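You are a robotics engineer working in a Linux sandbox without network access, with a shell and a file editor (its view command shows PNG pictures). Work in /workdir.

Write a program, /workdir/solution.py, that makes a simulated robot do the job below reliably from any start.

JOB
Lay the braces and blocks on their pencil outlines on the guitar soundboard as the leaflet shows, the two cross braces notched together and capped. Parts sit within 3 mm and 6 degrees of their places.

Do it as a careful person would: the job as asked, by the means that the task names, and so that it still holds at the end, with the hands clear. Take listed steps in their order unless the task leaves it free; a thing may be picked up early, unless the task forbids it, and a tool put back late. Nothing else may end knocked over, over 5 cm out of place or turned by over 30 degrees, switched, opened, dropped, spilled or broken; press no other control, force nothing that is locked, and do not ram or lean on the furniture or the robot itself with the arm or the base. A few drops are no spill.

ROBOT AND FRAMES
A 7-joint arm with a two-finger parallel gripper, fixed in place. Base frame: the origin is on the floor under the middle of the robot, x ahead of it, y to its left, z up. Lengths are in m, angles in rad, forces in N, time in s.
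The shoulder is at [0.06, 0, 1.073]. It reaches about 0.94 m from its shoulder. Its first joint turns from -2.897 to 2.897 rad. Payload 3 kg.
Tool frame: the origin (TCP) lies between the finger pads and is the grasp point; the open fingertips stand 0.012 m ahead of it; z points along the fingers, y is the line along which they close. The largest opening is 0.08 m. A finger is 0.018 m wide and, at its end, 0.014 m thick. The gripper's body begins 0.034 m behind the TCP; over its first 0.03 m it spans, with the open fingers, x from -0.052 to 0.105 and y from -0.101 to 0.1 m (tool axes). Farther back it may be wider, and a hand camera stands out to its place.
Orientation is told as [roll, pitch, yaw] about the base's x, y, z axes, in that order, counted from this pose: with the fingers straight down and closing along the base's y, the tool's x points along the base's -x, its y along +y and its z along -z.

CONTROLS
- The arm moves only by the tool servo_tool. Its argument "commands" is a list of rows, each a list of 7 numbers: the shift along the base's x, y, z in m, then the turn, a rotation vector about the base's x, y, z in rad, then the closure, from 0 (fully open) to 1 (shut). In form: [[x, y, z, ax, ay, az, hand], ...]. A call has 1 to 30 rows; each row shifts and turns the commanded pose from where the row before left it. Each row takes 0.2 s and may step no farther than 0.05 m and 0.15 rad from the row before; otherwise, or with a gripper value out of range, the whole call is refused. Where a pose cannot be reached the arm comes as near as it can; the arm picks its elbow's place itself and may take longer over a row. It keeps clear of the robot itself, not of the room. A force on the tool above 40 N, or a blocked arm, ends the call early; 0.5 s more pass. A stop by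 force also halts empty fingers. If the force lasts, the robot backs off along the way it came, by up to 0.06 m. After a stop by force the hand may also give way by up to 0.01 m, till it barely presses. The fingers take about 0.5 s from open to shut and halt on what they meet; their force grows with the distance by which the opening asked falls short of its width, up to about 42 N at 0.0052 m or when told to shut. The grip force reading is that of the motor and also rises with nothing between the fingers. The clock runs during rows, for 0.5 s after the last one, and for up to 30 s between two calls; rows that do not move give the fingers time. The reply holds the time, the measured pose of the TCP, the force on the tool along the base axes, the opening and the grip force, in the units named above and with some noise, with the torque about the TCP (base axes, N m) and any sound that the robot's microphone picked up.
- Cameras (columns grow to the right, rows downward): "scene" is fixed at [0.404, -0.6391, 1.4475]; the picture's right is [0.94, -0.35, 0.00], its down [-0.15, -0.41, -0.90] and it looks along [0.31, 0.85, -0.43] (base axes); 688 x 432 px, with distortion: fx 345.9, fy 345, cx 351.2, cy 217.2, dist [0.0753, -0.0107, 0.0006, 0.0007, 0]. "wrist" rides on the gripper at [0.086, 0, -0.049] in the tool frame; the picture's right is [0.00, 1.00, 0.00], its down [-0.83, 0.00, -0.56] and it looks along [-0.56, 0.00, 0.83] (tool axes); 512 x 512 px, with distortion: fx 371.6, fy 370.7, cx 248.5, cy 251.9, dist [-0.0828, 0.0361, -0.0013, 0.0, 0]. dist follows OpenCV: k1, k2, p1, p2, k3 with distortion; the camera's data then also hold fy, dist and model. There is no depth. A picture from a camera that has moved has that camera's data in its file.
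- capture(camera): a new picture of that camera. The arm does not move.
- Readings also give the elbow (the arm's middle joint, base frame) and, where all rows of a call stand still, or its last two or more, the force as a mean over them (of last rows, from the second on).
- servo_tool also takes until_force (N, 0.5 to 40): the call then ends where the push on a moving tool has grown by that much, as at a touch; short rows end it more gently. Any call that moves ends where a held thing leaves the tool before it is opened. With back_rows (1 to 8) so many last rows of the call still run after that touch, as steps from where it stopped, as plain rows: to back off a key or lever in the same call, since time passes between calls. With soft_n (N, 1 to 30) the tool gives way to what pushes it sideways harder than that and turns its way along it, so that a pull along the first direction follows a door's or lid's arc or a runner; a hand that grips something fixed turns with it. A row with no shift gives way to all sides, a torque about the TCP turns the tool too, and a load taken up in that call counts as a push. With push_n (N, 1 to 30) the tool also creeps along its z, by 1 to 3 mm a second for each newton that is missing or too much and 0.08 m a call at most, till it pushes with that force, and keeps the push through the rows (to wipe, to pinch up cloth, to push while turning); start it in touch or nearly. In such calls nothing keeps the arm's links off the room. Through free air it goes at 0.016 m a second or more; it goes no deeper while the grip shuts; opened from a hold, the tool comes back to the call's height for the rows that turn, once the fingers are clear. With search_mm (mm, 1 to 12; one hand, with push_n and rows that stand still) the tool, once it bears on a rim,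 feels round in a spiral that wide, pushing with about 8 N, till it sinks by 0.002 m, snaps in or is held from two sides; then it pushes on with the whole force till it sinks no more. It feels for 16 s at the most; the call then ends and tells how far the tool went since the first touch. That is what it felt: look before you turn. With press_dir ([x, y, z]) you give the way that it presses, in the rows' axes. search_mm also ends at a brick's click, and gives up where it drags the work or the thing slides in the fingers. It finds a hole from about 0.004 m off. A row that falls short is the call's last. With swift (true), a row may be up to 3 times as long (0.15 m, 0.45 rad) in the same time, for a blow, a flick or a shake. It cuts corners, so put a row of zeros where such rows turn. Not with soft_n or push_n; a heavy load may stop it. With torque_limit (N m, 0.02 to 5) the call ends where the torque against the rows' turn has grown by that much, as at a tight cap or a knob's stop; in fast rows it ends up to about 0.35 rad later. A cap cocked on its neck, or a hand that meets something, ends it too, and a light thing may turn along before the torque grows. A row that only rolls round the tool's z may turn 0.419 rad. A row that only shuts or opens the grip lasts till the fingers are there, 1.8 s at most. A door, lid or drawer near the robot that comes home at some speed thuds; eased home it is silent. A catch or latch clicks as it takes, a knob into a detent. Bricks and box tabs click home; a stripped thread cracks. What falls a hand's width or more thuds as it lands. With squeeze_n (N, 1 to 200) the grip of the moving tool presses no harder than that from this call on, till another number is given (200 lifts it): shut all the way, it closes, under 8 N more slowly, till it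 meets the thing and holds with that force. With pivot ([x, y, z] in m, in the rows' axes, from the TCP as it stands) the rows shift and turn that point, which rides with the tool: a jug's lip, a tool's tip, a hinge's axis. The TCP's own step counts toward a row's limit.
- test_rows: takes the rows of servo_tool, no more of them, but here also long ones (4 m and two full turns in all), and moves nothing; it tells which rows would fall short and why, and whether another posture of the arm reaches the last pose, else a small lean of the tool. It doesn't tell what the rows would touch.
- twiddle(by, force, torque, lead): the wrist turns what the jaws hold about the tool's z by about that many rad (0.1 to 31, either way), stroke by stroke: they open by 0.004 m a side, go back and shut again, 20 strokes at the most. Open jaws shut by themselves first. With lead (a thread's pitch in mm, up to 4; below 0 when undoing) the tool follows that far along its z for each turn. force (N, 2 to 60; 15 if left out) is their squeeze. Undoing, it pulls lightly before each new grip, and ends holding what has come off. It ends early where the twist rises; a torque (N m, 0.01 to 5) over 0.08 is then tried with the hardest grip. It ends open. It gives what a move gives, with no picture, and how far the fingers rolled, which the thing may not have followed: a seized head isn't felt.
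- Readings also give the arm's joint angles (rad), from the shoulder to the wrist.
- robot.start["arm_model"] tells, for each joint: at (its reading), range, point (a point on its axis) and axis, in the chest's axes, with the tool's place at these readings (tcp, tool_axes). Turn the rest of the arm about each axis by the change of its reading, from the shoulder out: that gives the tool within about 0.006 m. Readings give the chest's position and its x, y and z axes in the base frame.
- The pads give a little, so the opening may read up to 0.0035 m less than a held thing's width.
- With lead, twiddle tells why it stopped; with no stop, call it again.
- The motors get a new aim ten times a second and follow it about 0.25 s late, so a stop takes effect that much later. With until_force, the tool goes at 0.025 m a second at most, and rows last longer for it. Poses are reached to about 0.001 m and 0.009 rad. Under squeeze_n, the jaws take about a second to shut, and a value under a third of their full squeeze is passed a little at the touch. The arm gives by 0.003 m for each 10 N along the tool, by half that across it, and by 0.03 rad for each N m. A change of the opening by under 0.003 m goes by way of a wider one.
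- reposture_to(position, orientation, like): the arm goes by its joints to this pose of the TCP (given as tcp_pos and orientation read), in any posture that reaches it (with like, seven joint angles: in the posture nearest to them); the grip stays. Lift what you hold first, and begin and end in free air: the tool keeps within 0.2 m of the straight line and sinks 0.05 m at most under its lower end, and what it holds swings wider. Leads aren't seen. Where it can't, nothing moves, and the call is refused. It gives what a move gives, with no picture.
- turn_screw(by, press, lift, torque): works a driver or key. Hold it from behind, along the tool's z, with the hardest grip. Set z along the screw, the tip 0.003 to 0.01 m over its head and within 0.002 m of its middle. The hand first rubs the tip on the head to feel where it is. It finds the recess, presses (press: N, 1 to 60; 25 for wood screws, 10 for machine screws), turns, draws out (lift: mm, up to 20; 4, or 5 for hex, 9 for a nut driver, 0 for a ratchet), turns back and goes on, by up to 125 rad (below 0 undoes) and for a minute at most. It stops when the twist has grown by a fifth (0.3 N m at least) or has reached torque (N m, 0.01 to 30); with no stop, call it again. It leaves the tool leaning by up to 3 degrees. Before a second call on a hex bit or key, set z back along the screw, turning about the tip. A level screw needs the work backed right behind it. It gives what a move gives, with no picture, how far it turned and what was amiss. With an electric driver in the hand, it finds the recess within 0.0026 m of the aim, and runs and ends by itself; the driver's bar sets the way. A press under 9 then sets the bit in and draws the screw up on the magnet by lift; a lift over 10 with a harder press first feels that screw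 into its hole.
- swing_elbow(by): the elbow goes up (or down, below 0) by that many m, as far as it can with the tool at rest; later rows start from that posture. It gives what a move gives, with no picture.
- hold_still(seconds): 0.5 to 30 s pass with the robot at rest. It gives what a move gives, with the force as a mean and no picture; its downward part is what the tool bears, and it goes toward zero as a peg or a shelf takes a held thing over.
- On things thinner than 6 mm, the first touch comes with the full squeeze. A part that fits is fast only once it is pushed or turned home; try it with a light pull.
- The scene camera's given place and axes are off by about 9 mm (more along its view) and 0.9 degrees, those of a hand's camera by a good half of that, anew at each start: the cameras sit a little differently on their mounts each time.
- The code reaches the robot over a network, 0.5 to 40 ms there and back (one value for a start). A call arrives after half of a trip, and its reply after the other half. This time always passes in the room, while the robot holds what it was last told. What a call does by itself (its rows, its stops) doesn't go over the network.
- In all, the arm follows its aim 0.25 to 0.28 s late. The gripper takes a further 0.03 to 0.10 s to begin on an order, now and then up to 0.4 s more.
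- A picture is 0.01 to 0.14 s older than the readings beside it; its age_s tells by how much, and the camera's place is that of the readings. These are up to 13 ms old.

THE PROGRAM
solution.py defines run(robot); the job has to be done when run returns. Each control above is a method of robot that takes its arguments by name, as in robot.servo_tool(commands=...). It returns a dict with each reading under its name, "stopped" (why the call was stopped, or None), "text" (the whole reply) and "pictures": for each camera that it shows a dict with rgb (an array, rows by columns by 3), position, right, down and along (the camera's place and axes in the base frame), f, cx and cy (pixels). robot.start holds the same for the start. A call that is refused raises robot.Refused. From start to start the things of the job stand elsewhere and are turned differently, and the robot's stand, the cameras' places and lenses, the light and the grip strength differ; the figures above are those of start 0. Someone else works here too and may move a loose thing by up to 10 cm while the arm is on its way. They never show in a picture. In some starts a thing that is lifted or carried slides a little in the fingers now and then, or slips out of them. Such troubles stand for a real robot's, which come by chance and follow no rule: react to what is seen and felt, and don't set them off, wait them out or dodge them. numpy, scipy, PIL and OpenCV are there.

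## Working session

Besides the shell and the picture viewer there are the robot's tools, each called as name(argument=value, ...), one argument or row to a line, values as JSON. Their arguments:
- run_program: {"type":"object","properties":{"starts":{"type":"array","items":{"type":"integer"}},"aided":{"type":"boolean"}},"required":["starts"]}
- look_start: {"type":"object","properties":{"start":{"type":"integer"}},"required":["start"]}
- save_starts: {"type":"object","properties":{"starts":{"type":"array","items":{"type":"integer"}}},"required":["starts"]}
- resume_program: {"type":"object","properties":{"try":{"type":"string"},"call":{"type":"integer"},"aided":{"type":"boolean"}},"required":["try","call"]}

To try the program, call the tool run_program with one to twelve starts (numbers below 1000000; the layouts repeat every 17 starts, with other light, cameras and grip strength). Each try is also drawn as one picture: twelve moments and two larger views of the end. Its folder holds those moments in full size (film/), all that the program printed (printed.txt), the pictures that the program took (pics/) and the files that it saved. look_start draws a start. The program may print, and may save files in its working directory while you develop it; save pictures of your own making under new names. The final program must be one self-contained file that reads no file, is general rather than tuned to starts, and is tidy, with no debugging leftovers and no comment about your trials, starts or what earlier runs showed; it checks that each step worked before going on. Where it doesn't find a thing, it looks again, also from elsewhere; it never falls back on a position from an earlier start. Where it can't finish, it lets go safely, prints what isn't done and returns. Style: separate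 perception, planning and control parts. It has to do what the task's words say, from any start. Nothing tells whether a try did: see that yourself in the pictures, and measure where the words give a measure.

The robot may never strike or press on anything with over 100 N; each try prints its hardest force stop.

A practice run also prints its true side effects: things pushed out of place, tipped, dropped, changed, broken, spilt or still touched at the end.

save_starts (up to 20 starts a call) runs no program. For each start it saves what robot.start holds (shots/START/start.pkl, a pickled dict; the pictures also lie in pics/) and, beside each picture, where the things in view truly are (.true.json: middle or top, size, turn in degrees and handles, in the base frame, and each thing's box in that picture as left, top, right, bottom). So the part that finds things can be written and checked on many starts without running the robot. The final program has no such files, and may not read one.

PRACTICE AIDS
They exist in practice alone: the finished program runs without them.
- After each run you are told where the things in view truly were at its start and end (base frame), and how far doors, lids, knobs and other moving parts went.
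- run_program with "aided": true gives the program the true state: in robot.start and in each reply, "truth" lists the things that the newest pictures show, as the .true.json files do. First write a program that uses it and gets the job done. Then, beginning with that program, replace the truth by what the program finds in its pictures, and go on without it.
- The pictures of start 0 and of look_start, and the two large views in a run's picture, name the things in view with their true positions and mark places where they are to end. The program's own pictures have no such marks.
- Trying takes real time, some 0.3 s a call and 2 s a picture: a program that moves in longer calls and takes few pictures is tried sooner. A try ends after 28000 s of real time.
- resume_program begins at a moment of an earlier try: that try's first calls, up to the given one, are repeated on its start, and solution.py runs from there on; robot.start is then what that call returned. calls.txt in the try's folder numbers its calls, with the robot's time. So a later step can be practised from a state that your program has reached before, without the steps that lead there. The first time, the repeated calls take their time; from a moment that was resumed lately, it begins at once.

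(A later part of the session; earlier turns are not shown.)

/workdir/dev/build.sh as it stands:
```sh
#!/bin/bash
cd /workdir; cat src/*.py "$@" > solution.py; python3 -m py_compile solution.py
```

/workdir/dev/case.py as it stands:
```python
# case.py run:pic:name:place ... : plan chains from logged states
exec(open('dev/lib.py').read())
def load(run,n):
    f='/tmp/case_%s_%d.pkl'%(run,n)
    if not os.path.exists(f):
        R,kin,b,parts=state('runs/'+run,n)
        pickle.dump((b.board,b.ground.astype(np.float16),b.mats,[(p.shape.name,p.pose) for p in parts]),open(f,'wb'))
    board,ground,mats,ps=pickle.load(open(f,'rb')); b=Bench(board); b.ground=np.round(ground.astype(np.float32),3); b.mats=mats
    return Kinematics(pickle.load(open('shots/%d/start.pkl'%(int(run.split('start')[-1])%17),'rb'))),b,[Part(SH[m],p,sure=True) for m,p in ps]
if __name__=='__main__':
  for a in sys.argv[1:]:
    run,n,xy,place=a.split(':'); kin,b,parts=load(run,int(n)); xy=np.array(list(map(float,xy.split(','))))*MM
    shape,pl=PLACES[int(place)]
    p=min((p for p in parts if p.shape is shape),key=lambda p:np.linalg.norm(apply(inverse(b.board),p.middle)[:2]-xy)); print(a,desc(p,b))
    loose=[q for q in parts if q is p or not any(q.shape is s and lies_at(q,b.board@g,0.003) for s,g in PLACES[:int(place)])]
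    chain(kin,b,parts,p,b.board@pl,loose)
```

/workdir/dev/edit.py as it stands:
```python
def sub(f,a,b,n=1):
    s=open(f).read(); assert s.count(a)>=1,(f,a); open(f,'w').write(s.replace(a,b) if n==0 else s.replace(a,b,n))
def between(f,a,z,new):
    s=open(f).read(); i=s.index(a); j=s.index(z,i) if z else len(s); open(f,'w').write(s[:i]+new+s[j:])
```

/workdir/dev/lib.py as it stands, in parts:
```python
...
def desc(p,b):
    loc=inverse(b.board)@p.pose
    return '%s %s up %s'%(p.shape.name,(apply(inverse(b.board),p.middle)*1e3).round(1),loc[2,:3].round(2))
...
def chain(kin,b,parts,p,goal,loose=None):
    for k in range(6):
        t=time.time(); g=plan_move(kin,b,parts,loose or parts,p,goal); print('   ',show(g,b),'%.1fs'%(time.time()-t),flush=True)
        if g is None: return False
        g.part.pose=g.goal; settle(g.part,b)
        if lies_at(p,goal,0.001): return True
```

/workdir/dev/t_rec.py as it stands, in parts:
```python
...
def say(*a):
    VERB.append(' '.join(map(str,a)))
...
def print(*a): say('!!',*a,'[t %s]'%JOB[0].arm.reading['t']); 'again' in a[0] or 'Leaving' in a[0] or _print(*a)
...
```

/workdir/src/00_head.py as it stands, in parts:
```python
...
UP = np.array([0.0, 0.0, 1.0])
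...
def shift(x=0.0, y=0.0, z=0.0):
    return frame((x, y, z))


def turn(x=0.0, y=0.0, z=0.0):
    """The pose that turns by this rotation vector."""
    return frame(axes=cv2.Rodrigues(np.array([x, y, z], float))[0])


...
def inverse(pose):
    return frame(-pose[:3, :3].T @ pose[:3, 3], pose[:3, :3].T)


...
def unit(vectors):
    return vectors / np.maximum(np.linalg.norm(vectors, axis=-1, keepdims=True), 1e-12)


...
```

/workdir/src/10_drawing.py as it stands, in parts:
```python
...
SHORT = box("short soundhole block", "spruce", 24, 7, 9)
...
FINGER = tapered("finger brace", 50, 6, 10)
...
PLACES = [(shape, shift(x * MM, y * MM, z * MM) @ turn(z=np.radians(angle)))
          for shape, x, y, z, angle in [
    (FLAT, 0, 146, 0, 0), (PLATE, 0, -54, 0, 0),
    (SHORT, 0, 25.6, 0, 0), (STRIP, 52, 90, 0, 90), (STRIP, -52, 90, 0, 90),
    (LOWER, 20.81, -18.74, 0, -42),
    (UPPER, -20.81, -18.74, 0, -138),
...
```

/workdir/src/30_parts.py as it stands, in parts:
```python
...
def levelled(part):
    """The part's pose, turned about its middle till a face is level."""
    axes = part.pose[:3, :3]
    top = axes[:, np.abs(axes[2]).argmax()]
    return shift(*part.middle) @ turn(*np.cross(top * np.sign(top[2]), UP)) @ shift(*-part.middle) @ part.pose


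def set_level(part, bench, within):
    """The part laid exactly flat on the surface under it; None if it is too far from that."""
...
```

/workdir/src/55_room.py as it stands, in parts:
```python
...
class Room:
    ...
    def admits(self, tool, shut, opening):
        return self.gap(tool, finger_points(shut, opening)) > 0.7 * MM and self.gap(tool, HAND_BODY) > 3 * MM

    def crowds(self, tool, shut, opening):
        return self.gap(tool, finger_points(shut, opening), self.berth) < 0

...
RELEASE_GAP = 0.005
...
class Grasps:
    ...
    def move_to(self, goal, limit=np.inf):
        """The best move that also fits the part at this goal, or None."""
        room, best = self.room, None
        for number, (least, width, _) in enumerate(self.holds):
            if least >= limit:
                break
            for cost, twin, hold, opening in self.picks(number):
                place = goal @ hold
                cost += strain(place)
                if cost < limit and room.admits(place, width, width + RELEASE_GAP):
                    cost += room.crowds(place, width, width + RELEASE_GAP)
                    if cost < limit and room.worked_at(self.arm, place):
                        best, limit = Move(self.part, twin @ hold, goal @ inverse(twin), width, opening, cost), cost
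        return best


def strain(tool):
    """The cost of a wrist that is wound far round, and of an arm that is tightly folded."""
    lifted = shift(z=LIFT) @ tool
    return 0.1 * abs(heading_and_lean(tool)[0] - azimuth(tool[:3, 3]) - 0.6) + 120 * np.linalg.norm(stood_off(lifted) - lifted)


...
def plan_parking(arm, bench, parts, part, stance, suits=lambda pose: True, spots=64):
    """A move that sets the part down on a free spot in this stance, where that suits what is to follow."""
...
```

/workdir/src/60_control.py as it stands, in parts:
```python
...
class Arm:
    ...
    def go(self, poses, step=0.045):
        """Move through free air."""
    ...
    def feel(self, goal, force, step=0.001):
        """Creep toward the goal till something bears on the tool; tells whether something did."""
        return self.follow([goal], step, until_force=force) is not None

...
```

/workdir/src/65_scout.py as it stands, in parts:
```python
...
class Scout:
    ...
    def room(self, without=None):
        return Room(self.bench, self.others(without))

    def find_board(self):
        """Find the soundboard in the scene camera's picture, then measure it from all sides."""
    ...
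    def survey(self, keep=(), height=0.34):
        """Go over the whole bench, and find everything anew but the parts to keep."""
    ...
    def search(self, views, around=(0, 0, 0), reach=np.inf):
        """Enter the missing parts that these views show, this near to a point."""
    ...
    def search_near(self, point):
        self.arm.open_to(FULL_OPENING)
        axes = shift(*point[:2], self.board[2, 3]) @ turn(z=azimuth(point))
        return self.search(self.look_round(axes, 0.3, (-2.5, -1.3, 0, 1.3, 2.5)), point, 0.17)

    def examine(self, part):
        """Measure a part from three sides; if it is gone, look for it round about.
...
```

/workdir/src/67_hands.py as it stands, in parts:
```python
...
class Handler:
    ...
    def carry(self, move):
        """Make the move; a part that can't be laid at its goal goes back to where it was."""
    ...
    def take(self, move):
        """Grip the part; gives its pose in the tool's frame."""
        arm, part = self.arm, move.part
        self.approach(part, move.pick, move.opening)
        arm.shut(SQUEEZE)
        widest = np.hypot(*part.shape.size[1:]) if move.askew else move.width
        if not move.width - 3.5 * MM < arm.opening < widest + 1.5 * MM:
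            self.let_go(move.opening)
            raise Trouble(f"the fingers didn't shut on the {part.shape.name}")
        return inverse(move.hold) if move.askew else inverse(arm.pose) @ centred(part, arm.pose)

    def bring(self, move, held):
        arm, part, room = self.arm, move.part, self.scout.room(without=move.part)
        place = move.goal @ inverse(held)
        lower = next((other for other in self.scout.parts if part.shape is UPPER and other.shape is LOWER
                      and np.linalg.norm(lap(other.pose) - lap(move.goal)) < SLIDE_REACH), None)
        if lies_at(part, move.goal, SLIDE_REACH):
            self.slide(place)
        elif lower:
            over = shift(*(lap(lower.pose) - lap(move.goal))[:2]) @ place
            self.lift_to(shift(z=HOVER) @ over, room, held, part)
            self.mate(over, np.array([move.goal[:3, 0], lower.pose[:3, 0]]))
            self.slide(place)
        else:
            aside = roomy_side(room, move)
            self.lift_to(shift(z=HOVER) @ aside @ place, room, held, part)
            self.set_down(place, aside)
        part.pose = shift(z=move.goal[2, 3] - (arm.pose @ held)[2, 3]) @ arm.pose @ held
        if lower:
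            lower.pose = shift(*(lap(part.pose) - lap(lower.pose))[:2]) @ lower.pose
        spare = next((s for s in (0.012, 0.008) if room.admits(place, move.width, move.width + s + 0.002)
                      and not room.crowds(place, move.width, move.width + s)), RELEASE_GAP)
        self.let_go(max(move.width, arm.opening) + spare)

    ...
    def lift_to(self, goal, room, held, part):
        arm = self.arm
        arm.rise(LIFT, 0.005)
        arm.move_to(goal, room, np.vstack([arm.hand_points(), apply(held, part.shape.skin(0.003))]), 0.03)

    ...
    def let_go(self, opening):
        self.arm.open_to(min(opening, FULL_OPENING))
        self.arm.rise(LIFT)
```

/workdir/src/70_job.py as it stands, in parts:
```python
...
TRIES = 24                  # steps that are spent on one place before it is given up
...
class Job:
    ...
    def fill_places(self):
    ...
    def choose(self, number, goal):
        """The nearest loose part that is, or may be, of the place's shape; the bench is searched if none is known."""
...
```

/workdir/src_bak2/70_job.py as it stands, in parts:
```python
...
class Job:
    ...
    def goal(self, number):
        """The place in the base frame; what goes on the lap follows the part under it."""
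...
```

View /workdir/v/o.png

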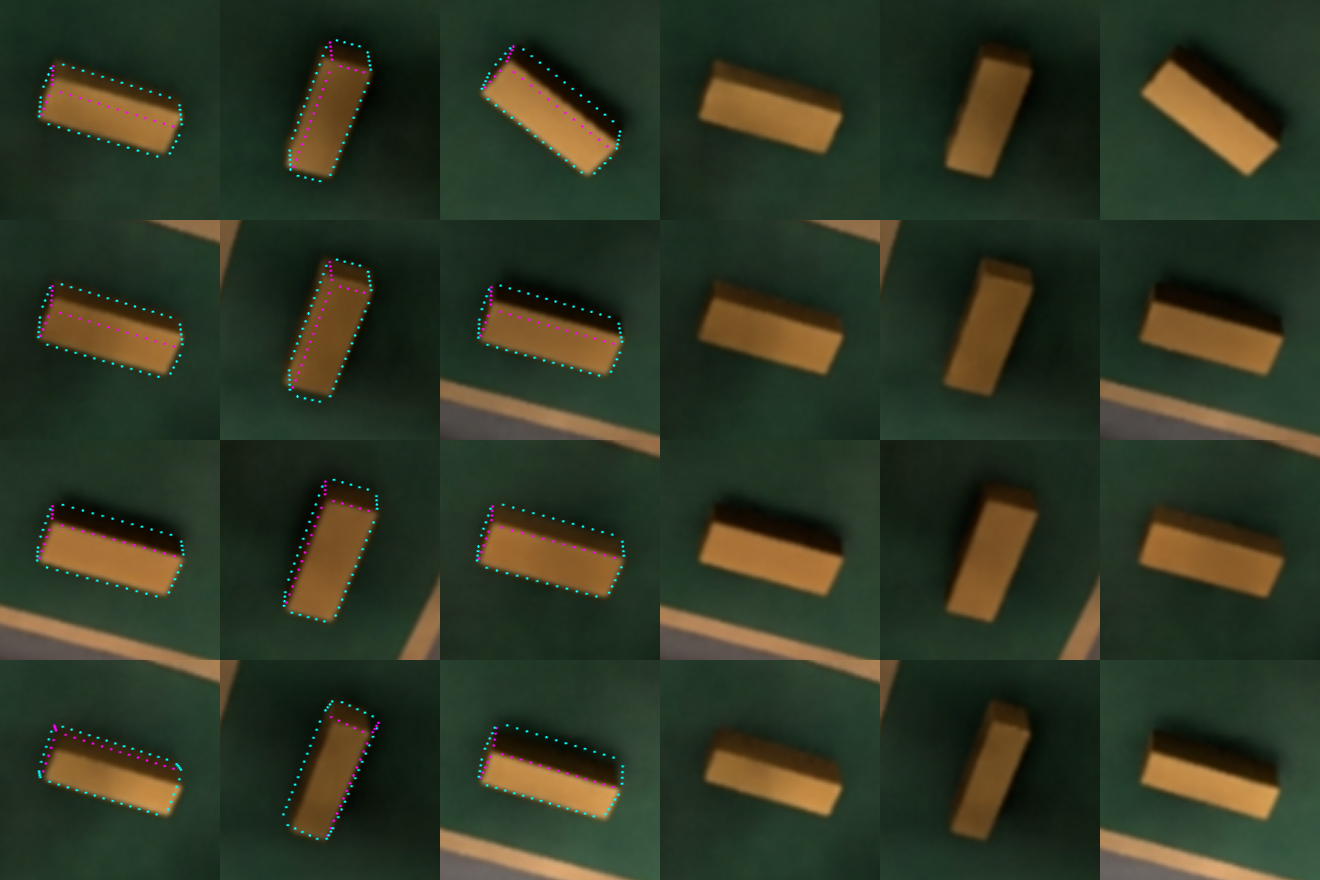

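```bash
cd /workdir && cat > /tmp/e.py <<'E'
exec(open('dev/edit.py').read())
sub('src/30_parts.py','''    return shift(*part.middle) @ turn(*np.cross(top * np.sign(top[2]), UP)) @ shift(*-part.middle) @ part.pose
''','''    righting = unit(np.cross(top * np.sign(top[2]), UP)) * np.arctan2(np.hypot(*top[:2]), abs(top[2]))
    return shift(*part.middle) @ turn(*righting) @ shift(*-part.middle) @ part.pose
''')
sub('src/67_hands.py','''        if lower:
            lower.pose = shift''','''        part.pose = (set_level(part, self.scout.bench, 0.012) or part).pose
        if lower:
            lower.pose = shift''')
E
python3 /tmp/e.py; python3 - <<'E'
import glob,re,numpy as np
W=np.array([4,5,6,7,9,10,12,15,16,24,28,32,36,46,50,52,56]); out={}
for f in sorted(glob.glob('/workdir/runs/01[2-9]_*/log.txt')):
    last=None
    for l in open(f):
        if l.startswith('  take'): last=l
        m=re.match(r'  held w ([\d.]+)',l)
        if m and last:
            o=float(re.search(r'open ([\d.]+)',last).group(1))*1e3; w=float(m.group(1))
            if o==50: continue
            c=min((o-12,o-7),key=lambda c:abs(c-w-0.7)); out.setdefault(round(c),[]).append((w-c,f.split('/')[-2]))
for c,v in sorted(out.items()):
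    d=np.array([x[0] for x in v]); print(c,len(d),d.mean().round(2),d.std().round(2),d.min().round(1),d.max().round(1),[(round(x,1),r) for x,r in v if x>0.3])
E
cat > /tmp/f.py <<'E'
exec(open('dev/case.py').read().split("if __name__")[0])
for run,n in (('018_start49',58),('018_start50',77),('018_start38',38)):
  for st in (1,2,3):
    kin,b,parts=load(run,n)
    p=[q for q in parts if q.shape is FINGER][0]
    if st>=len(FINGER.stances): continue
    p.pose=b.board@shift(0.06,-0.12)@turn(z=0.8*st)@FINGER.stances[st]; print(run,desc(p,b))
    chain(kin,b,parts,p,b.board@PLACES[11][1])
E
timeout 570 python3 /tmp/f.py
```

```text
6 209 -0.68 0.19 -1.2 -0.2 []
7 150 -0.67 0.33 -1.3 1.1 [(1.1, '019_start37'), (1.0, '019_start37')]
9 4 -1.03 0.11 -1.2 -0.9 []
10 89 -0.88 0.23 -1.4 -0.4 []
12 31 -0.88 0.2 -1.3 -0.6 []
15 2 -0.4 0.1 -0.5 -0.3 []
16 63 -0.58 0.32 -1.3 0.0 []
24 32 -0.69 0.18 -1.1 -0.2 []
28 41 -0.25 0.13 -0.5 0.1 []
32 38 -0.94 0.17 -1.3 -0.6 []
36 1 -0.8 0.0 -0.8 -0.8 []
46 4 -0.77 0.04 -0.8 -0.7 []
52 5 -0.34 0.15 -0.6 -0.2 []
56 11 -0.4 0.13 -0.6 -0.2 []
018_start49 finger brace [  60. -120.    3.] up [0. 1. 0.]
    finger brace ->  [ -88.  -381.2   47. ] up [-0.  1.  0.] hold [ 0.  11.2  5. ] lean 0/0 w 10/22 cost 0.7 57.3s
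    finger brace ->  [142.5 407.8  -2.2] up [0.   0.37 0.93] hold [ 0.  10.4  6.4] lean 52/16 w 50/62 cost 8.5 25.5s
    finger brace ->  [ 98.  -46.5   5. ] up [0. 0. 1.] hold [-0.   0.  13.5] lean 0/0 w 6/18 cost 0.1 0.7s
018_start49 finger brace [  60. -120.    3.] up [ 0. -1.  0.]
    finger brace ->  [ -88.  -381.2   47. ] up [ 0. -1.  0.] hold [  0.  -11.2   5. ] lean 0/0 w 10/22 cost 0.8 48.0s
    finger brace ->  [142.5 407.8  -2.2] up [ 0.   -0.37  0.93] hold [ -0.  -10.4   6.4] lean 52/16 w 50/62 cost 8.5 26.1s
    finger brace ->  [ 98.  -46.5   5. ] up [0. 0. 1.] hold [ 0.   0.  13.5] lean 0/0 w 6/18 cost 0.1 0.6s
018_start49 finger brace [  60. -120.    5.] up [ 0.  0. -1.]
    finger brace ->  [-97.5 274.   -6.4] up [ 0.    0.75 -0.66] hold [ 0.   1.4 -9.4] lean 35/14 w 50/62 cost 6.7 7.0s
    finger brace ->  [ -88.  -381.2   47. ] up [-0.  1.  0.] hold [-0.  11.2  5. ] lean 0/0 w 10/22 cost 0.8 47.0s
    finger brace ->  [142.5 407.8  -2.2] up [0.   0.37 0.93] hold [ 0.  10.4  6.4] lean 52/16 w 50/62 cost 8.5 20.1s
    finger brace ->  [ 98.  -46.5   5. ] up [0. 0. 1.] hold [-0.   0.  13.5] lean 0/0 w 6/18 cost 0.1 0.4s
018_start50 finger brace [  60. -120.    3.] up [0. 1. 0.]
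    finger brace ->  [-147.4 -381.2   47. ] up [-0.  1.  0.] hold [ 0.  11.2  5. ] lean 0/0 w 10/22 cost 0.6 33.1s
    finger brace ->  [ 123.  -429.6   -2.2] up [0.   0.37 0.93] hold [ 0.  10.4  6.4] lean 52/16 w 50/62 cost 8.8 26.1s
    finger brace ->  [ 98.  -46.5   5. ] up [0. 0. 1.] hold [ 0.   0.  13.5] lean 0/0 w 6/18 cost 0.0 0.3s
018_start50 finger brace [  60. -120.    3.] up [ 0. -1.  0.]
    finger brace ->  [-147.4 -381.2   47. ] up [ 0. -1.  0.] hold [ -0.  -11.2   5. ] lean 0/0 w 10/22 cost 0.7 30.7s
    finger brace ->  [ 123.  -429.6   -2.2] up [ 0.   -0.37  0.93] hold [ -0.  -10.4   6.4] lean 52/16 w 50/62 cost 8.8 22.4s
    finger brace ->  [ 98.  -46.5   5. ] up [0. 0. 1.] hold [-0.   0.  13.5] lean 0/0 w 6/18 cost 0.0 0.4s
018_start50 finger brace [  60. -120.    5.] up [ 0.  0. -1.]
    finger brace ->  [ 126.2 -412.5   -6.4] up [ 0.    0.75 -0.66] hold [ 0.   1.4 -9.4] lean 35/14 w 50/62 cost 6.7 5.5s
    finger brace ->  [-147.4 -381.2   47. ] up [-0.  1.  0.] hold [ 0.  11.2  5. ] lean 0/0 w 10/22 cost 0.7 30.6s
    finger brace ->  [ 123.  -429.6   -2.2] up [0.   0.37 0.93] hold [ 0.  10.4  6.4] lean 52/16 w 50/62 cost 8.8 23.5s
    finger brace ->  [ 98.  -46.5   5. ] up [0. 0. 1.] hold [ 0.   0.  13.5] lean 0/0 w 6/18 cost 0.0 0.3s
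018_start38 finger brace [  60. -120.    3.] up [0. 1. 0.]
    finger brace ->  [-138.1 -391.4   47. ] up [ 0.  1. -0.] hold [ 0.  11.2  5. ] lean 0/0 w 10/22 cost 0.6 47.7s
    finger brace ->  [ 123.  -280.3   -2.2] up [0.   0.37 0.93] hold [ 0.  10.4  6.4] lean 52/16 w 50/62 cost 8.7 29.1s
    finger brace ->  [ 98.  -46.5   5. ] up [0. 0. 1.] hold [ 0.   0.  13.5] lean 0/0 w 6/18 cost 0.0 0.4s
018_start38 finger brace [  60. -120.    3.] up [ 0. -1.  0.]
    finger brace ->  [-138.1 -391.4   47. ] up [-0. -1. -0.] hold [  0.  -11.2   5. ] lean 0/0 w 10/22 cost 0.8 36.3s
    finger brace ->  [ 123.  -280.3   -2.2] up [ 0.   -0.37  0.93] hold [ -0.  -10.4   6.4] lean 52/16 w 50/62 cost 8.7 31.1s
    finger brace ->  [ 98.  -46.5   5. ] up [0. 0. 1.] hold [-0.   0.  13.5] lean 0/0 w 6/18 cost 0.0 0.4s
018_start38 finger brace [  60. -120.    5.] up [ 0.  0. -1.]
    finger brace ->  [ 123.  -275.    -6.4] up [ 0.    0.75 -0.66] hold [ 0.   3.  -9.1] lean 44/5 w 50/62 cost 7.0 5.4s
```

```bash
cd /workdir && sed -i 's/< widest + 1.5 \* MM:/< widest + 0.55 * MM:/' src/67_hands.py && cat > /tmp/f.py <<'E'
exec(open('dev/case.py').read().split("if __name__")[0])
import cProfile,pstats
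kin,b,parts=load('018_start49',58)
p=[q for q in parts if q.shape is FINGER][0]
p.pose=b.board@shift(0.06,-0.12)@turn(z=0.8)@FINGER.stances[1]
pr=cProfile.Profile(); pr.runcall(chain,kin,b,parts,p,b.board@PLACES[11][1]); pstats.Stats(pr).sort_stats('cumtime').print_stats(22)
E
timeout 570 python3 /tmp/f.py | cut -c1-150
```

```text
    finger brace ->  [ -88.  -381.2   47. ] up [-0.  1.  0.] hold [ 0.  11.2  5. ] lean 0/0 w 10/22 cost 0.7 57.2s
    finger brace ->  [142.5 407.8  -2.2] up [0.   0.37 0.93] hold [ 0.  10.4  6.4] lean 52/16 w 50/62 cost 8.5 23.9s
    finger brace ->  [ 98.  -46.5   5. ] up [0. 0. 1.] hold [-0.   0.  13.5] lean 0/0 w 6/18 cost 0.1 0.6s
         21142756 function calls (21142706 primitive calls) in 81.672 seconds

   Ordered by: cumulative time
   List reduced from 314 to 22 due to restriction <22>

   ncalls  tottime  percall  cumtime  percall filename:lineno(function)
        1    0.000    0.000   81.672   81.672 <string>:59(chain)
        3    0.002    0.001   81.659   27.220 /workdir/src/55_room.py:439(plan_move)
        2    0.000    0.000   80.289   40.144 /workdir/src/55_room.py:350(plan_raising)
        4    0.000    0.000   79.852   19.963 /workdir/src/55_room.py:333(plan_turning)
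        4    0.023    0.006   79.851   19.963 /workdir/src/55_room.py:292(plan_parking)
     1603    1.077    0.001   74.642    0.047 /workdir/src/55_room.py:225(move_to)
   117523    1.668    0.000   48.386    0.000 /workdir/src/55_room.py:241(strain)
        1    0.000    0.000   46.066   46.066 /workdir/src/55_room.py:339(plan_perching)
        2    0.000    0.000   45.839   22.919 /workdir/src/55_room.py:356(suits)
   119018    1.717    0.000   31.709    0.000 /workdir/src/50_reach.py:12(heading_and_lean)
   124578    8.009    0.000   26.718    0.000 /workdir/src/00_head.py:68(rotation_vector)
   110508    3.252    0.000   18.523    0.000 /workdir/src/55_room.py:48(gap)
   100695    0.413    0.000   17.668    0.000 /workdir/src/55_room.py:53(admits)
   118274    5.431    0.000   12.070    0.000 /workdir/src/50_reach.py:34(stood_off)
   110706    4.562    0.000   10.738    0.000 /workdir/src/55_room.py:43(cells)
      232    0.052    0.000    8.290    0.036 /workdir/src/55_room.py:205(picks)
      751    0.010    0.000    7.091    0.009 /workdir/src/55_room.py:65(worked_at)
      751    0.005    0.000    6.972    0.009 /workdir/src/55_room.py:59(reached)
     1739    0.004    0.000    6.969    0.004 {built-in method builtins.all}
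     2246    0.054    0.000    6.965    0.003 /workdir/src/55_room.py:61(<genexpr>)
     1495    0.499    0.000    6.181    0.004 /workdir/src/50_reach.py:65(posture)
```

```bash
cd /workdir && cat > /tmp/e.py <<'E'
exec(open('dev/edit.py').read())
sub('src/55_room.py','''                cost += strain(place)
                if cost < limit and room.admits(place, width, width + RELEASE_GAP):
                    cost += room.crowds(place, width, width + RELEASE_GAP)
''','''                if cost < limit and room.admits(place, width, width + RELEASE_GAP):
                    cost += strain(place) + room.crowds(place, width, width + RELEASE_GAP)
''')
E
python3 /tmp/e.py; timeout 570 python3 /tmp/f.py | cut -c1-150 | head -14
cat > dev/t_tip.py <<'E'

def _tip(self,part):
    s,arm,h=self.scout,self.arm,self.handler
    if part.shape is SHORT:
        move=plan_parking(arm.kinematics,s.bench,s.parts,part,1,spots=24)
        if move: return h.carry(move)
    move=plan_parking(arm.kinematics,s.bench,s.parts,part,0,spots=24); held=h.take(move)
    place=move.goal@inverse(held); h.lift_to(shift(z=0.06)@place,s.room(part),held,part)
    tilted=shift(z=0.014)@move.goal@turn(x=0.5)@inverse(held)
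    arm.go([shift(z=0.03)@tilted]); arm.feel(tilted,3,0.003); h.let_go(0.03)
    s.parts.remove(part); s.search_near(move.goal[:3,3])
def _work(self):
    s=self.scout; s.find_board(); s.survey()
    keep=[p for p in s.parts if p.shape is FINGER][0]
    _choose=self.choose
    self.choose=lambda n,goal:next((p for p in s.parts if p.shape is FINGER and p not in spare),None) or _choose(n,goal) if n==11 else _choose(n,goal)
    spare=[p for p in s.parts if p.shape is FINGER and p is not keep]
    for rep in range(2):
      for n in TIP:
        shape,place=PLACES[n]; goal=s.board@place
        try:
            self.laid.pop(n,None); part=self.choose(n,goal); s.examine(part)
            if part.shape is not shape: continue
            if not part.stance: say('TIPPING',shape.name); _tip(self,part)
        except (Trouble,Dropped) as t: say('tip failed',t)
        self.tries=[TRIES]*len(PLACES); self.tries[n]=TRIES-12
        self.fill_places(); say('RESULT',shape.name,n in self.laid,self.tries[n]-TRIES+12)
Job.work=_work
TIP=(11,2)
E
dev/build.sh dev/t_rec.py dev/t_tip.py
```

```text
    finger brace ->  [ -88.  -381.2   47. ] up [-0.  1.  0.] hold [ 0.  11.2  5. ] lean 0/0 w 10/22 cost 0.7 21.2s
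    finger brace ->  [142.5 407.8  -2.2] up [0.   0.37 0.93] hold [ 0.  10.4  6.4] lean 52/16 w 50/62 cost 8.5 9.3s
    finger brace ->  [ 98.  -46.5   5. ] up [0. 0. 1.] hold [-0.   0.  13.5] lean 0/0 w 6/18 cost 0.1 0.5s
         6121651 function calls (6121601 primitive calls) in 31.084 seconds

   Ordered by: cumulative time
   List reduced from 314 to 22 due to restriction <22>

   ncalls  tottime  percall  cumtime  percall filename:lineno(function)
        1    0.000    0.000   31.084   31.084 <string>:59(chain)
        3    0.002    0.001   31.071   10.357 /workdir/src/55_room.py:438(plan_move)
        2    0.000    0.000   29.931   14.966 /workdir/src/55_room.py:349(plan_raising)
        4    0.000    0.000   29.590    7.397 /workdir/src/55_room.py:332(plan_turning)
        4    0.021    0.005   29.588    7.397 /workdir/src/55_room.py:291(plan_parking)
```

run_program(
  starts=[37,38,43,46],
  aided=true,
)

```text
start 37: the program ran to its end; ended at 891 s after 614 calls; force stops 0; side effects: none; picture: runs/020_start37/film.png
truly, at the start (base frame, m): rosewood bridge plate middle [0.258, 0.622, 0.762], turned -45.0 degrees; wide flat brace middle [0.215, 0.643, 0.762], turned 45.0 degrees; soundhole strip middle [0.122, 0.55, 0.763], turned 45.0 degrees; soundhole strip middle [0.072, 0.501, 0.763], turned 45.0 degrees; short soundhole block middle [0.088, 0.448, 0.756], turned 3.0 degrees; lower cross brace middle [0.101, 0.686, 0.759], turned 44.0 degrees; upper cross brace middle [0.024, 0.689, 0.747], turned 49.0 degrees; rosewood lap cap middle [0.163, 0.526, 0.762], turned 45.0 degrees; thick upper bar middle [0.802, 0.168, 0.76], turned -128.0 degrees; long tone bar middle [0.631, 0.03, 0.758], turned -46.0 degrees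; long tone bar middle [0.668, 0.169, 0.758], turned 45.0 degrees; neck block middle [0.685, 0.08, 0.78], turned 9.0 degrees; tail block middle [0.54, 0.016, 0.78], turned 11.0 degrees; finger brace middle [0.676, 0.253, 0.757], turned 45.0 degrees; finger brace middle [0.619, 0.197, 0.757], turned 45.0 degrees; finger brace middle [0.563, 0.14, 0.757], turned 45.0 degrees
truly, at the end (base frame, m): rosewood bridge plate middle [0.258, 0.621, 0.762], turned -45.0 degrees; wide flat brace middle [0.215, 0.643, 0.762], turned 45.0 degrees; soundhole strip middle [0.121, 0.55, 0.763], turned 45.0 degrees; soundhole strip middle [0.072, 0.5, 0.763], turned 45.0 degrees; short soundhole block middle [0.369, 0.388, 0.768], turned 45.0 degrees; lower cross brace middle [0.1, 0.685, 0.76], turned 44.0 degrees; upper cross brace middle [0.024, 0.689, 0.747], turned 49.0 degrees; rosewood lap cap middle [0.162, 0.526, 0.762], turned 45.0 degrees; thick upper bar middle [0.802, 0.168, 0.76], turned -128.0 degrees; long tone bar middle [0.631, 0.03, 0.758], turned -46.0 degrees; long tone bar middle [0.668, 0.169, 0.758], turned 45.0 degrees; tail block middle [0.54, 0.016, 0.78], turned 11.0 degrees; finger brace middle [0.489, 0.406, 0.769], turned -87.0 degrees; finger brace middle [0.619, 0.197, 0.757], turned 45.0 degrees; finger brace middle [0.563, 0.14, 0.757], turned 45.0 degrees; finger brace middle [0.506, 0.083, 0.757], turned 45.0 degrees
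Not laid: wide flat brace, bridge plate, soundhole strip, soundhole strip, lower cross brace, upper cross brace, lap cap, thick upper bar, long tone bar, long tone bar, finger brace, finger brace, finger brace, neck block, tail block
tries [24, 24, 16, 24, 24, 24, 24, 24, 24, 24, 24, 24, 24, 24, 24, 24, 24] pics 97 MB 293 cpu 154

start 38: the program ran to its end; ended at 1072 s after 700 calls; force stops 1, the hardest at 40 N; side effects: none; picture: runs/020_start38/film.png
truly, at the start (base frame, m): rosewood bridge plate middle [0.632, 0.362, 0.762], turned -88.0 degrees; wide flat brace middle [0.615, 0.407, 0.762], turned 2.0 degrees; soundhole strip middle [0.484, 0.402, 0.763], turned 2.0 degrees; soundhole strip middle [0.414, 0.399, 0.763], turned 2.0 degrees; short soundhole block middle [0.387, 0.539, 0.744], turned -178.0 degrees; lower cross brace middle [0.508, 0.476, 0.76], turned -5.0 degrees; upper cross brace middle [0.518, 0.575, 0.747], turned -177.0 degrees; rosewood lap cap middle [0.497, 0.356, 0.762], turned 2.0 degrees; thick upper bar middle [0.592, -0.337, 0.76], turned 0.0 degrees; long tone bar middle [0.592, -0.295, 0.758], turned 0.0 degrees; long tone bar middle [0.592, -0.253, 0.758], turned 0.0 degrees; neck block middle [0.396, -0.303, 0.78], turned 61.0 degrees; tail block middle [0.74, -0.229, 0.768], turned -90.0 degrees; finger brace middle [0.657, -0.199, 0.757], turned 0.0 degrees; finger brace middle [0.577, -0.199, 0.757], turned 0.0 degrees; finger brace middle [0.497, -0.199, 0.757], turned 0.0 degrees
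truly, at the end (base frame, m): soundhole strip middle [0.484, 0.402, 0.763], turned 2.0 degrees; soundhole strip middle [0.414, 0.399, 0.763], turned 2.0 degrees; short soundhole block middle [0.534, 0.113, 0.768], turned 180.0 degrees; lower cross brace middle [0.508, 0.476, 0.76], turned -5.0 degrees; upper cross brace middle [0.518, 0.575, 0.747], turned -177.0 degrees; rosewood lap cap middle [0.497, 0.356, 0.762], turned 2.0 degrees; thick upper bar middle [0.593, -0.337, 0.76], turned 0.0 degrees; long tone bar middle [0.593, -0.295, 0.758], turned 0.0 degrees; long tone bar middle [0.593, -0.253, 0.758], turned 0.0 degrees; neck block middle [0.397, -0.302, 0.78], turned 61.0 degrees; tail block middle [0.74, -0.229, 0.768], turned -90.0 degrees; finger brace middle [0.633, 0.041, 0.769], turned 48.0 degrees; finger brace middle [0.578, -0.199, 0.757], turned 0.0 degrees; finger brace middle [0.498, -0.199, 0.757], turned 0.0 degrees; finger brace middle [0.418, -0.198, 0.757], turned 0.0 degrees; guitar soundboard middle [0.535, 0.08, 0.753], turned -90.0 degrees
Not laid: wide flat brace, bridge plate, soundhole strip, soundhole strip, lower cross brace, upper cross brace, lap cap, thick upper bar, long tone bar, long tone bar, finger brace, finger brace, finger brace, neck block, tail block
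tries [24, 24, 16, 24, 24, 24, 24, 24, 24, 24, 24, 24, 24, 24, 24, 24, 24] pics 112 MB 259 cpu 237

start 43: the program ran to its end; ended at 1590 s after 951 calls; force stops 0; side effects: none; picture: runs/020_start43/film.png
truly, at the start (base frame, m): rosewood bridge plate middle [0.292, 0.648, 0.762], turned -45.0 degrees; wide flat brace middle [0.249, 0.67, 0.762], turned 45.0 degrees; soundhole strip middle [0.155, 0.578, 0.763], turned 45.0 degrees; soundhole strip middle [0.105, 0.528, 0.763], turned 45.0 degrees; short soundhole block middle [0.081, 0.674, 0.756], turned -138.0 degrees; lower cross brace middle [0.108, 0.775, 0.748], turned -135.0 degrees; upper cross brace middle [0.164, 0.657, 0.759], turned 45.0 degrees; rosewood lap cap middle [0.196, 0.553, 0.762], turned 45.0 degrees; thick upper bar middle [0.614, 0.154, 0.76], turned 44.0 degrees; long tone bar middle [0.733, 0.175, 0.758], turned 45.0 degrees; long tone bar middle [0.562, 0.013, 0.746], turned 132.0 degrees; neck block middle [0.71, -0.013, 0.768], turned -154.0 degrees; tail block middle [0.65, 0.071, 0.78], turned 29.0 degrees; finger brace middle [0.711, 0.288, 0.757], turned 45.0 degrees; finger brace middle [0.655, 0.232, 0.757], turned 45.0 degrees; finger brace middle [0.598, 0.175, 0.757], turned 45.0 degrees
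truly, at the end (base frame, m): rosewood bridge plate middle [0.292, 0.648, 0.762], turned -45.0 degrees; wide flat brace middle [0.249, 0.671, 0.762], turned 45.0 degrees; soundhole strip middle [0.155, 0.578, 0.763], turned 45.0 degrees; soundhole strip middle [0.105, 0.528, 0.763], turned 45.0 degrees; short soundhole block middle [0.404, 0.424, 0.768], turned -135.0 degrees; lower cross brace middle [0.108, 0.775, 0.748], turned -135.0 degrees; upper cross brace middle [0.164, 0.657, 0.759], turned 45.0 degrees; rosewood lap cap middle [0.196, 0.553, 0.762], turned 45.0 degrees; thick upper bar middle [0.614, 0.154, 0.76], turned 44.0 degrees; long tone bar middle [0.733, 0.175, 0.758], turned 45.0 degrees; long tone bar middle [0.562, 0.013, 0.746], turned 132.0 degrees; neck block middle [0.71, -0.013, 0.768], turned -154.0 degrees; tail block middle [0.65, 0.071, 0.78], turned 29.0 degrees; finger brace middle [0.711, 0.288, 0.757], turned 45.0 degrees; finger brace middle [0.655, 0.232, 0.757], turned 45.0 degrees; finger brace middle [0.598, 0.175, 0.757], turned 45.0 degrees
Not laid: wide flat brace, bridge plate, soundhole strip, soundhole strip, lower cross brace, upper cross brace, lap cap, thick upper bar, long tone bar, long tone bar, finger brace, finger brace, finger brace, neck block, tail block
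tries [24, 24, 15, 24, 24, 24, 24, 24, 24, 24, 24, 24, 24, 24, 24, 24, 24] pics 153 MB 286 cpu 369

start 46: the program ran to its end; ended at 1343 s after 863 calls; force stops 0; side effects: none; picture: runs/020_start46/film.png
truly, at the start (base frame, m): rosewood bridge plate middle [0.612, 0.317, 0.762], turned -92.0 degrees; wide flat brace middle [0.599, 0.364, 0.762], turned -2.0 degrees; soundhole strip middle [0.467, 0.369, 0.763], turned -2.0 degrees; soundhole strip middle [0.397, 0.372, 0.763], turned -2.0 degrees; short soundhole block middle [0.599, 0.484, 0.756], turned 148.0 degrees; lower cross brace middle [0.497, 0.538, 0.748], turned 6.0 degrees; upper cross brace middle [0.591, 0.394, 0.759], turned 0.0 degrees; rosewood lap cap middle [0.477, 0.323, 0.762], turned -2.0 degrees; thick upper bar middle [0.612, -0.387, 0.76], turned -4.0 degrees; long tone bar middle [0.592, -0.345, 0.758], turned 0.0 degrees; long tone bar middle [0.526, -0.29, 0.758], turned -180.0 degrees; neck block middle [0.528, -0.452, 0.768], turned -97.0 degrees; tail block middle [0.354, -0.121, 0.768], turned -178.0 degrees; finger brace middle [0.657, -0.249, 0.757], turned 0.0 degrees; finger brace middle [0.577, -0.249, 0.757], turned 0.0 degrees; finger brace middle [0.497, -0.249, 0.757], turned 0.0 degrees
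truly, at the end (base frame, m): rosewood bridge plate middle [0.612, 0.318, 0.762], turned -92.0 degrees; wide flat brace middle [0.599, 0.364, 0.762], turned -2.0 degrees; soundhole strip middle [0.467, 0.369, 0.763], turned -2.0 degrees; soundhole strip middle [0.397, 0.372, 0.763], turned -2.0 degrees; short soundhole block middle [0.534, 0.063, 0.768], turned 180.0 degrees; lower cross brace middle [0.497, 0.538, 0.748], turned 6.0 degrees; upper cross brace middle [0.591, 0.394, 0.759], turned 0.0 degrees; rosewood lap cap middle [0.477, 0.323, 0.762], turned -2.0 degrees; thick upper bar middle [0.613, -0.387, 0.76], turned -4.0 degrees; long tone bar middle [0.593, -0.345, 0.758], turned 0.0 degrees; long tone bar middle [0.526, -0.29, 0.758], turned -179.0 degrees; neck block middle [0.528, -0.452, 0.768], turned -97.0 degrees; tail block middle [0.354, -0.121, 0.768], turned -178.0 degrees; finger brace middle [0.634, -0.008, 0.769], turned 48.0 degrees; finger brace middle [0.577, -0.249, 0.757], turned 0.0 degrees; finger brace middle [0.497, -0.25, 0.757], turned 0.0 degrees
Not laid: wide flat brace, bridge plate, soundhole strip, soundhole strip, lower cross brace, upper cross brace, lap cap, thick upper bar, long tone bar, long tone bar, finger brace, finger brace, finger brace, neck block, tail block
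tries [24, 24, 16, 24, 24, 24, 24, 24, 24, 24, 24, 24, 24, 24, 24, 24, 24] pics 132 MB 258 cpu 193
```

```bash
cd /workdir; cat > dev/short.sh <<'E'
#!/bin/bash
for d in "$@"; do echo == $d; grep -v -E "feel|held|PLACE" $d/log.txt | sed -E 's/soundhole |examined |Trying again: |finger |cross |long //g; s/ +/ /g; s/ t [0-9.]+ pic/ pic/; s/err \[[^]]*\]//; s/\[ /[/g; s/open [0-9.]+ //; s/ \[t [0-9.]+\]//' | cut -c1-120; done
E
chmod +x dev/short.sh; dev/short.sh runs/020_start43 runs/020_start38 | grep -v "Not laid"; for s in 37 46; do grep -E "RESULT|!!|STOP" runs/020_start$s/log.txt | cut -c1-120; done
```

```text
== runs/020_start43
survey 17 parts
 brace [-116.8 -287.3 -7. ] yaw 179.5 tilt 0.0 fit 0.51  0 pic 28
TIPPING brace
 take brace [12.1 -0. 21. ] lean 10/10 cost 4.4 to [85. 407. -12.]
search_near ['brace [84.7 398. -9.8] yaw -179.9 tilt 90.0']
 brace [84.9 397.7 -9. ] yaw -179.8 tilt 90.0 fit 0.54  0 pic 37
 neck block [-90.7 -499.2 4. ] yaw -108.8 tilt 0.0 fit 0.56  0 pic 40
 take brace [-0. -11.2 5. ] lean 0/0 cost 0.6 to [-89. -494. 35.]
 brace [-90.8 -498.4 34.6] yaw 161.1 tilt 94.8 fit 0.76  0 pic 44
 take brace [-0. -10.4 6.4] lean 57/16 cost 8.9 to [85. 407. -7.]
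 brace [84.2 406.6 -7. ] yaw 0.7 tilt 0.0 fit 0.51  0 pic 48
 take brace [0. 0. 13.5] lean 0/0 cost 0.1 to [98. -47. 0.]
 brace [98.3 -46.6 4.2] yaw 48.0 tilt 2.0 fit 0.65  0 pic 52
RESULT brace True 4
 short block [-52.1 431.7 -7.5] yaw 176.3 tilt 0.0 fit 0.76  0 pic 55
TIPPING short block
 take short block [0. -3.4 16.4] lean 40/14 cost 7.3 to [-125. 264. -9.]
 short block [-125.7 258.4 -8.5] yaw -178.9 tilt 90.0 fit 0.65  90 pic 59
 take short block [0. 13. 5.7] lean 35/28 cost 8.7 to [-95. 407. -6.]
 short block [-94.1 407.9 -7.5] yaw 89.9 tilt 0.0 fit 0.63  180 pic 63
 take short block [0. 0. 13.3] lean 0/0 cost 0.1 to [0. 26. 0.]
 short block [0.1 25.7 4.5] yaw -0.0 tilt 0.0 fit 0.64 err None None pic 67
RESULT short block True 3
 brace [98.4 -46.7 5. ] yaw 47.8 tilt 0.0 fit 0.59 err None None pic 70
TIPPING brace
 take brace [0. -0. 13.5] lean 0/0 cost 0.1 to [85. 407. -12.]
search_near ['brace [84.5 397.9 -9.5] yaw 179.9 tilt 90.0']
 brace [85. 398. -9.] yaw 180.0 tilt 90.0 fit 0.60 err None None pic 79
 neck block [-90.7 -499.2 4. ] yaw -108.8 tilt 0.0 fit 0.59 err None None pic 82
 take brace [-0. -11.2 5. ] lean 0/0 cost 0.6 to [-89. -494. 35.]
search_near ['brace [83.8 399.6 -9.4] yaw 175.3 tilt 90.0']
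!! the part slipped out of the fingers.
review changed []
 brace [83.8 399.7 -9. ] yaw 175.4 tilt 90.0 fit 0.57 err None None pic 97
 neck block [-90.9 -498.9 4. ] yaw -108.7 tilt 0.0 fit 0.57 err None None pic 100
 take brace [-0. -11.2 5. ] lean 0/0 cost 0.6 to [-89. -494. 35.]
 brace [-91.8 -498.4 34.9] yaw 161.0 tilt 95.1 fit 0.75 err None None pic 104
 take brace [-0. -10.4 6.4] lean 57/16 cost 8.9 to [85. 407. -7.]
 brace [85.4 401.3 -9. ] yaw 0.4 tilt 90.0 fit 0.50 err None None pic 108
 neck block [-90.9 -499. 4. ] yaw -108.7 tilt 0.0 fit 0.54 err None None pic 111
 take brace [0. 11.2 5. ] lean 0/0 cost 0.6 to [-89. -494. 35.]
!! the brace has been moved.
 poor fit 0.00 pic 115
search_near ['brace [18.8 380.1 -9.1] yaw 179.9 tilt 90.0']
!! the brace isn't where it was seen.
 brace [18.8 380.1 -9. ] yaw 179.9 tilt 90.0 fit 0.55 err None None pic 123
 neck block [-90.8 -499. 4. ] yaw -108.7 tilt 0.0 fit 0.58 err None None pic 126
 take brace [-0. -10. 5.] lean 0/0 cost 3.2 to [-89. -494. 35.]
 brace [-90.4 -499.7 34.7] yaw 161.3 tilt 94.8 fit 0.77 err None None pic 130
 take brace [-0. -10.4 6.4] lean 57/16 cost 8.9 to [85. 407. -7.]
 brace [84.7 406.6 -7. ] yaw -2.3 tilt 0.0 fit 0.59 err None None pic 134
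 take brace [0. 0. 13.5] lean 0/0 cost 0.2 to [98. -47. 0.]
 brace [98.1 -46.6 4. ] yaw 47.9 tilt 2.0 fit 0.62 err None None pic 138
RESULT brace True 9
 short block [0.4 25.7 4.5] yaw 0.4 tilt 0.0 fit 0.64 err None None pic 141
TIPPING short block
 take short block [-0. 3.4 16.4] lean 40/14 cost 7.4 to [-125. 264. -9.]
 short block [-125.4 257.4 -8.5] yaw 0.0 tilt 90.0 fit 0.62  90 pic 145
 take short block [-0. 13. 3.3] lean 35/28 cost 8.7 to [-91. 407. 2.]
 short block [-93.4 407.5 -7.5] yaw -90.0 tilt 0.0 fit 0.52  0 pic 149
 take short block [-0. 0. 13.3] lean 0/0 cost 0.1 to [0. 26. 0.]
 short block [0.4 26.7 4.5] yaw 179.8 tilt 0.0 fit 0.57  0 pic 153
RESULT short block True 3
== runs/020_start38
survey 17 parts
 brace [122.5 -286.7 -7. ] yaw 179.9 tilt 0.0 fit 0.71  0 pic 28
TIPPING brace
 take brace [-0. 0. 13.5] lean 0/0 cost 0.1 to [123. -278. -12.]
search_near ['brace [122.6 -283. -9.1] yaw 179.8 tilt 90.0']
 brace [122.7 -283. -9. ] yaw 179.8 tilt 90.0 fit 0.62  90 pic 37
 neck block [-138.5 -391.1 16. ] yaw 150.6 tilt 0.0 fit 0.54  0 pic 40
 take brace [-0. -11.2 5. ] lean 0/0 cost 0.6 to [-143. -389. 47.]
 brace [-139.1 -390.9 46.3] yaw -119.7 tilt 94.8 fit 0.69  90 pic 44
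 take brace [-0. -10.4 6.4] lean 57/16 cost 8.9 to [123. -278. -7.]
 brace [123.1 -278.3 -7. ] yaw 179.9 tilt 0.0 fit 0.72  0 pic 48
 take brace [-0. 0. 13.5] lean 0/0 cost 0.0 to [98. -47. 0.]
 brace [97.7 -46.7 4.1] yaw -132.2 tilt 1.2 fit 0.69  0 pic 52
RESULT brace True 4
 short block [-148.3 450.2 -19.5] yaw -178.1 tilt 0.0 fit 0.54  180 pic 55
TIPPING short block
 take short block [0. -3.4 16.4] lean 40/14 cost 7.5 to [123. -284. -9.]
 short block [123. -279.6 -8.5] yaw 1.5 tilt 90.0 fit 0.65  90 pic 59
 neck block [-137.7 -390.6 16. ] yaw 150.6 tilt 0.0 fit 0.58  0 pic 62
 take short block [0. 10.7 4.5] lean 0/0 cost 0.6 to [-142. -389. 48.]
 short block [-138.1 -391.5 47.3] yaw 61.0 tilt 88.9 fit 0.64  90 pic 66
 take short block [0. 13.3 8.5] lean 51/11 cost 9.0 to [123. -278. -10.]
 short block [119.8 -278.5 -7.5] yaw -0.5 tilt 0.0 fit 0.66  0 pic 70
 take short block [0. 0. 13.3] lean 0/0 cost 0.1 to [-0. 26. 0.]
 short block [0.6 24.9 4.5] yaw 0.5 tilt 0.0 fit 0.63  0 pic 74
RESULT short block True 4
 brace [97.2 -46.8 5. ] yaw -132.6 tilt 0.0 fit 0.55  0 pic 77
TIPPING brace
 take brace [-0. 0. 13.5] lean 0/0 cost 0.0 to [123. -278. -12.]
search_near ['brace [122.4 -278.8 -7.1] yaw 179.7 tilt 0.6']
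 brace [122.4 -278.8 -7. ] yaw 179.6 tilt 0.0 fit 0.71  0 pic 86
 take brace [-0. 0. 13.5] lean 0/0 cost 0.0 to [98. -47. 0.]
 brace [98.2 -46.7 4.1] yaw -132.5 tilt 0.2 fit 0.69  0 pic 90
RESULT brace True 2
 short block [0.5 25.3 4.5] yaw 0.1 tilt 0.0 fit 0.68  0 pic 93
TIPPING short block
 take short block [-0. 3.4 16.4] lean 40/14 cost 7.5 to [123. -284. -9.]
 short block [122.7 -280.2 -8.5] yaw 180.0 tilt 90.0 fit 0.67  90 pic 97
 neck block [-137.6 -390.7 16. ] yaw 150.7 tilt 0.0 fit 0.56  0 pic 100
 take short block [-0. 10.7 4.5] lean 0/0 cost 0.6 to [-134. -393. 47.]
 short block [-138.2 -390.7 47.2] yaw -119.3 tilt 89.3 fit 0.57  90 pic 104
 take short block [-0. 13.3 0.5] lean 53/11 cost 9.1 to [123. -282. -2.]
 short block [120.2 -278.8 -7.5] yaw -179.3 tilt 0.0 fit 0.75  180 pic 108
 take short block [-0. 0. 13.3] lean 0/0 cost 0.1 to [-0. 26. 0.]
 short block [-0.7 25.1 4.5] yaw -179.8 tilt 0.0 fit 0.68  180 pic 112
RESULT short block True 4
!! Trying again: the finger brace isn't where it was seen. [t 196.4]
RESULT finger brace True 3
RESULT short soundhole block True 3
RESULT finger brace True 2
RESULT short soundhole block True 4
!! Not laid: wide flat brace, bridge plate, soundhole strip, soundhole strip, lower cross brace, upper cross brace, lap 
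RESULT finger brace True 5
!! Trying again: the fingers didn't shut on the short soundhole block. [t 591.2]
!! Trying again: the short soundhole block isn't where it was seen. [t 631.5]
RESULT short soundhole block True 5
RESULT finger brace True 5
RESULT short soundhole block True 4
!! Not laid: wide flat brace, bridge plate, soundhole strip, soundhole strip, lower cross brace, upper cross brace, lap 
```

```bash
cd /workdir && grep -n -i -E "stop|force" runs/020_start38/calls.txt runs/020_start38/printed.txt | head; python3 - <<'E'
import re
L=open('/workdir/runs/020_start38/log.txt').read().split('\n')
for i,l in enumerate(L):
    if l.startswith('   feel True') or 'take' in l: print(i,l[:130])
E
```

```text
3   take finger brace [-0.   0.  13.5] lean 0/0 open 0.018 cost 0.1 to [ 123. -278.  -12.]
12   take finger brace [ -0.  -11.2   5. ] lean 0/0 open 0.022 cost 0.6 to [-143. -389.   47.]
17    feel True [-0.36 -0.05  5.5 ] [ 0.14  0.25 -0.06] [0.2, -0.3, 1.2]
20   take finger brace [ -0.  -10.4   6.4] lean 57/16 open 0.062 cost 8.9 to [ 123. -278.   -7.]
25    feel True [ 0.09 -0.1   5.19] [0.11 0.16 0.14] [0.1, -0.2, 0.6]
28   take finger brace [-0.   0.  13.5] lean 0/0 open 0.018 cost 0.0 to [ 98. -47.   0.]
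33    feel True [-0.66 -0.26  5.8 ] [0.08 0.09 0.1 ] [-0.3, 0.0, 1.1]
39   take short soundhole block [ 0.  -3.4 16.4] lean 40/14 open 0.036 cost 7.5 to [ 123. -284.   -9.]
44    feel True [ 0.69 -0.39  6.05] [-0.23  0.11  0.16] [-0.3, 0.6, -0.3]
48   take short soundhole block [ 0.  10.7  4.5] lean 0/0 open 0.021 cost 0.6 to [-142. -389.   48.]
53    feel True [ 0.47 -1.08  5.7 ] [ 0.05 -0.03  0.1 ] [-0.4, 0.1, 0.3]
54    feel True [-0.23 -0.78  5.7 ] [-0.01 -0.13  0.1 ] [-0.3, 0.1, 1.3]
57   take short soundhole block [ 0.  13.3  8.5] lean 51/11 open 0.036 cost 9.0 to [ 123. -278.  -10.]
62    feel True [0.59 0.05 5.98] [-0.15  0.17 -0.08] [0.2, 0.5, 0.3]
65   take short soundhole block [ 0.   0.  13.3] lean 0/0 open 0.019 cost 0.1 to [-0. 26.  0.]
70    feel True [0.72 1.22 5.7 ] [-0.11 -0.23  0.2 ] [-0.5, -0.6, -0.6]
71    feel True [ 0.02 -0.48  5.7 ] [-0.11 -0.34  0.2 ] [0.4, 0.3, -0.9]
77   take finger brace [-0.   0.  13.5] lean 0/0 open 0.018 cost 0.0 to [ 123. -278.  -12.]
85   take finger brace [-0.   0.  13.5] lean 0/0 open 0.018 cost 0.0 to [ 98. -47.   0.]
90    feel True [ 0.34 -0.29  5.8 ] [-0.    0.   -0.31] [0.9, -0.5, 0.5]
96   take short soundhole block [-0.   3.4 16.4] lean 40/14 open 0.036 cost 7.5 to [ 123. -284.   -9.]
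101    feel True [-0.21 -0.46  5.82] [-0.17  0.11 -0.24] [0.3, 0.0, -1.0]
105   take short soundhole block [-0.  10.7  4.5] lean 0/0 open 0.021 cost 0.6 to [-134. -393.   47.]
110    feel True [-0.58  0.15  5.4 ] [-0.2   0.11 -0.08] [-1.3, -0.2, 1.1]
113   take short soundhole block [-0.  13.3  0.5] lean 53/11 open 0.036 cost 9.1 to [ 123. -282.   -2.]
118    feel True [0.09 0.27 5.78] [-0.    0.   -0.04] [0.1, 0.2, 0.6]
121   take short soundhole block [-0.   0.  13.3] lean 0/0 open 0.019 cost 0.1 to [-0. 26.  0.]
126    feel True [-0.88 -0.68  5.6 ] [-0.12 -0.23 -0.15] [0.8, -0.3, -0.4]
127    feel True [0.92 0.42 5.8 ] [ 0.29  0.17 -0.09] [-0.4, 0.1, 0.0]
128    feel True [-0.58 -0.38  5.5 ] [-0.11 -0.11 -0.09] [0.8, 0.1, 0.5]
```

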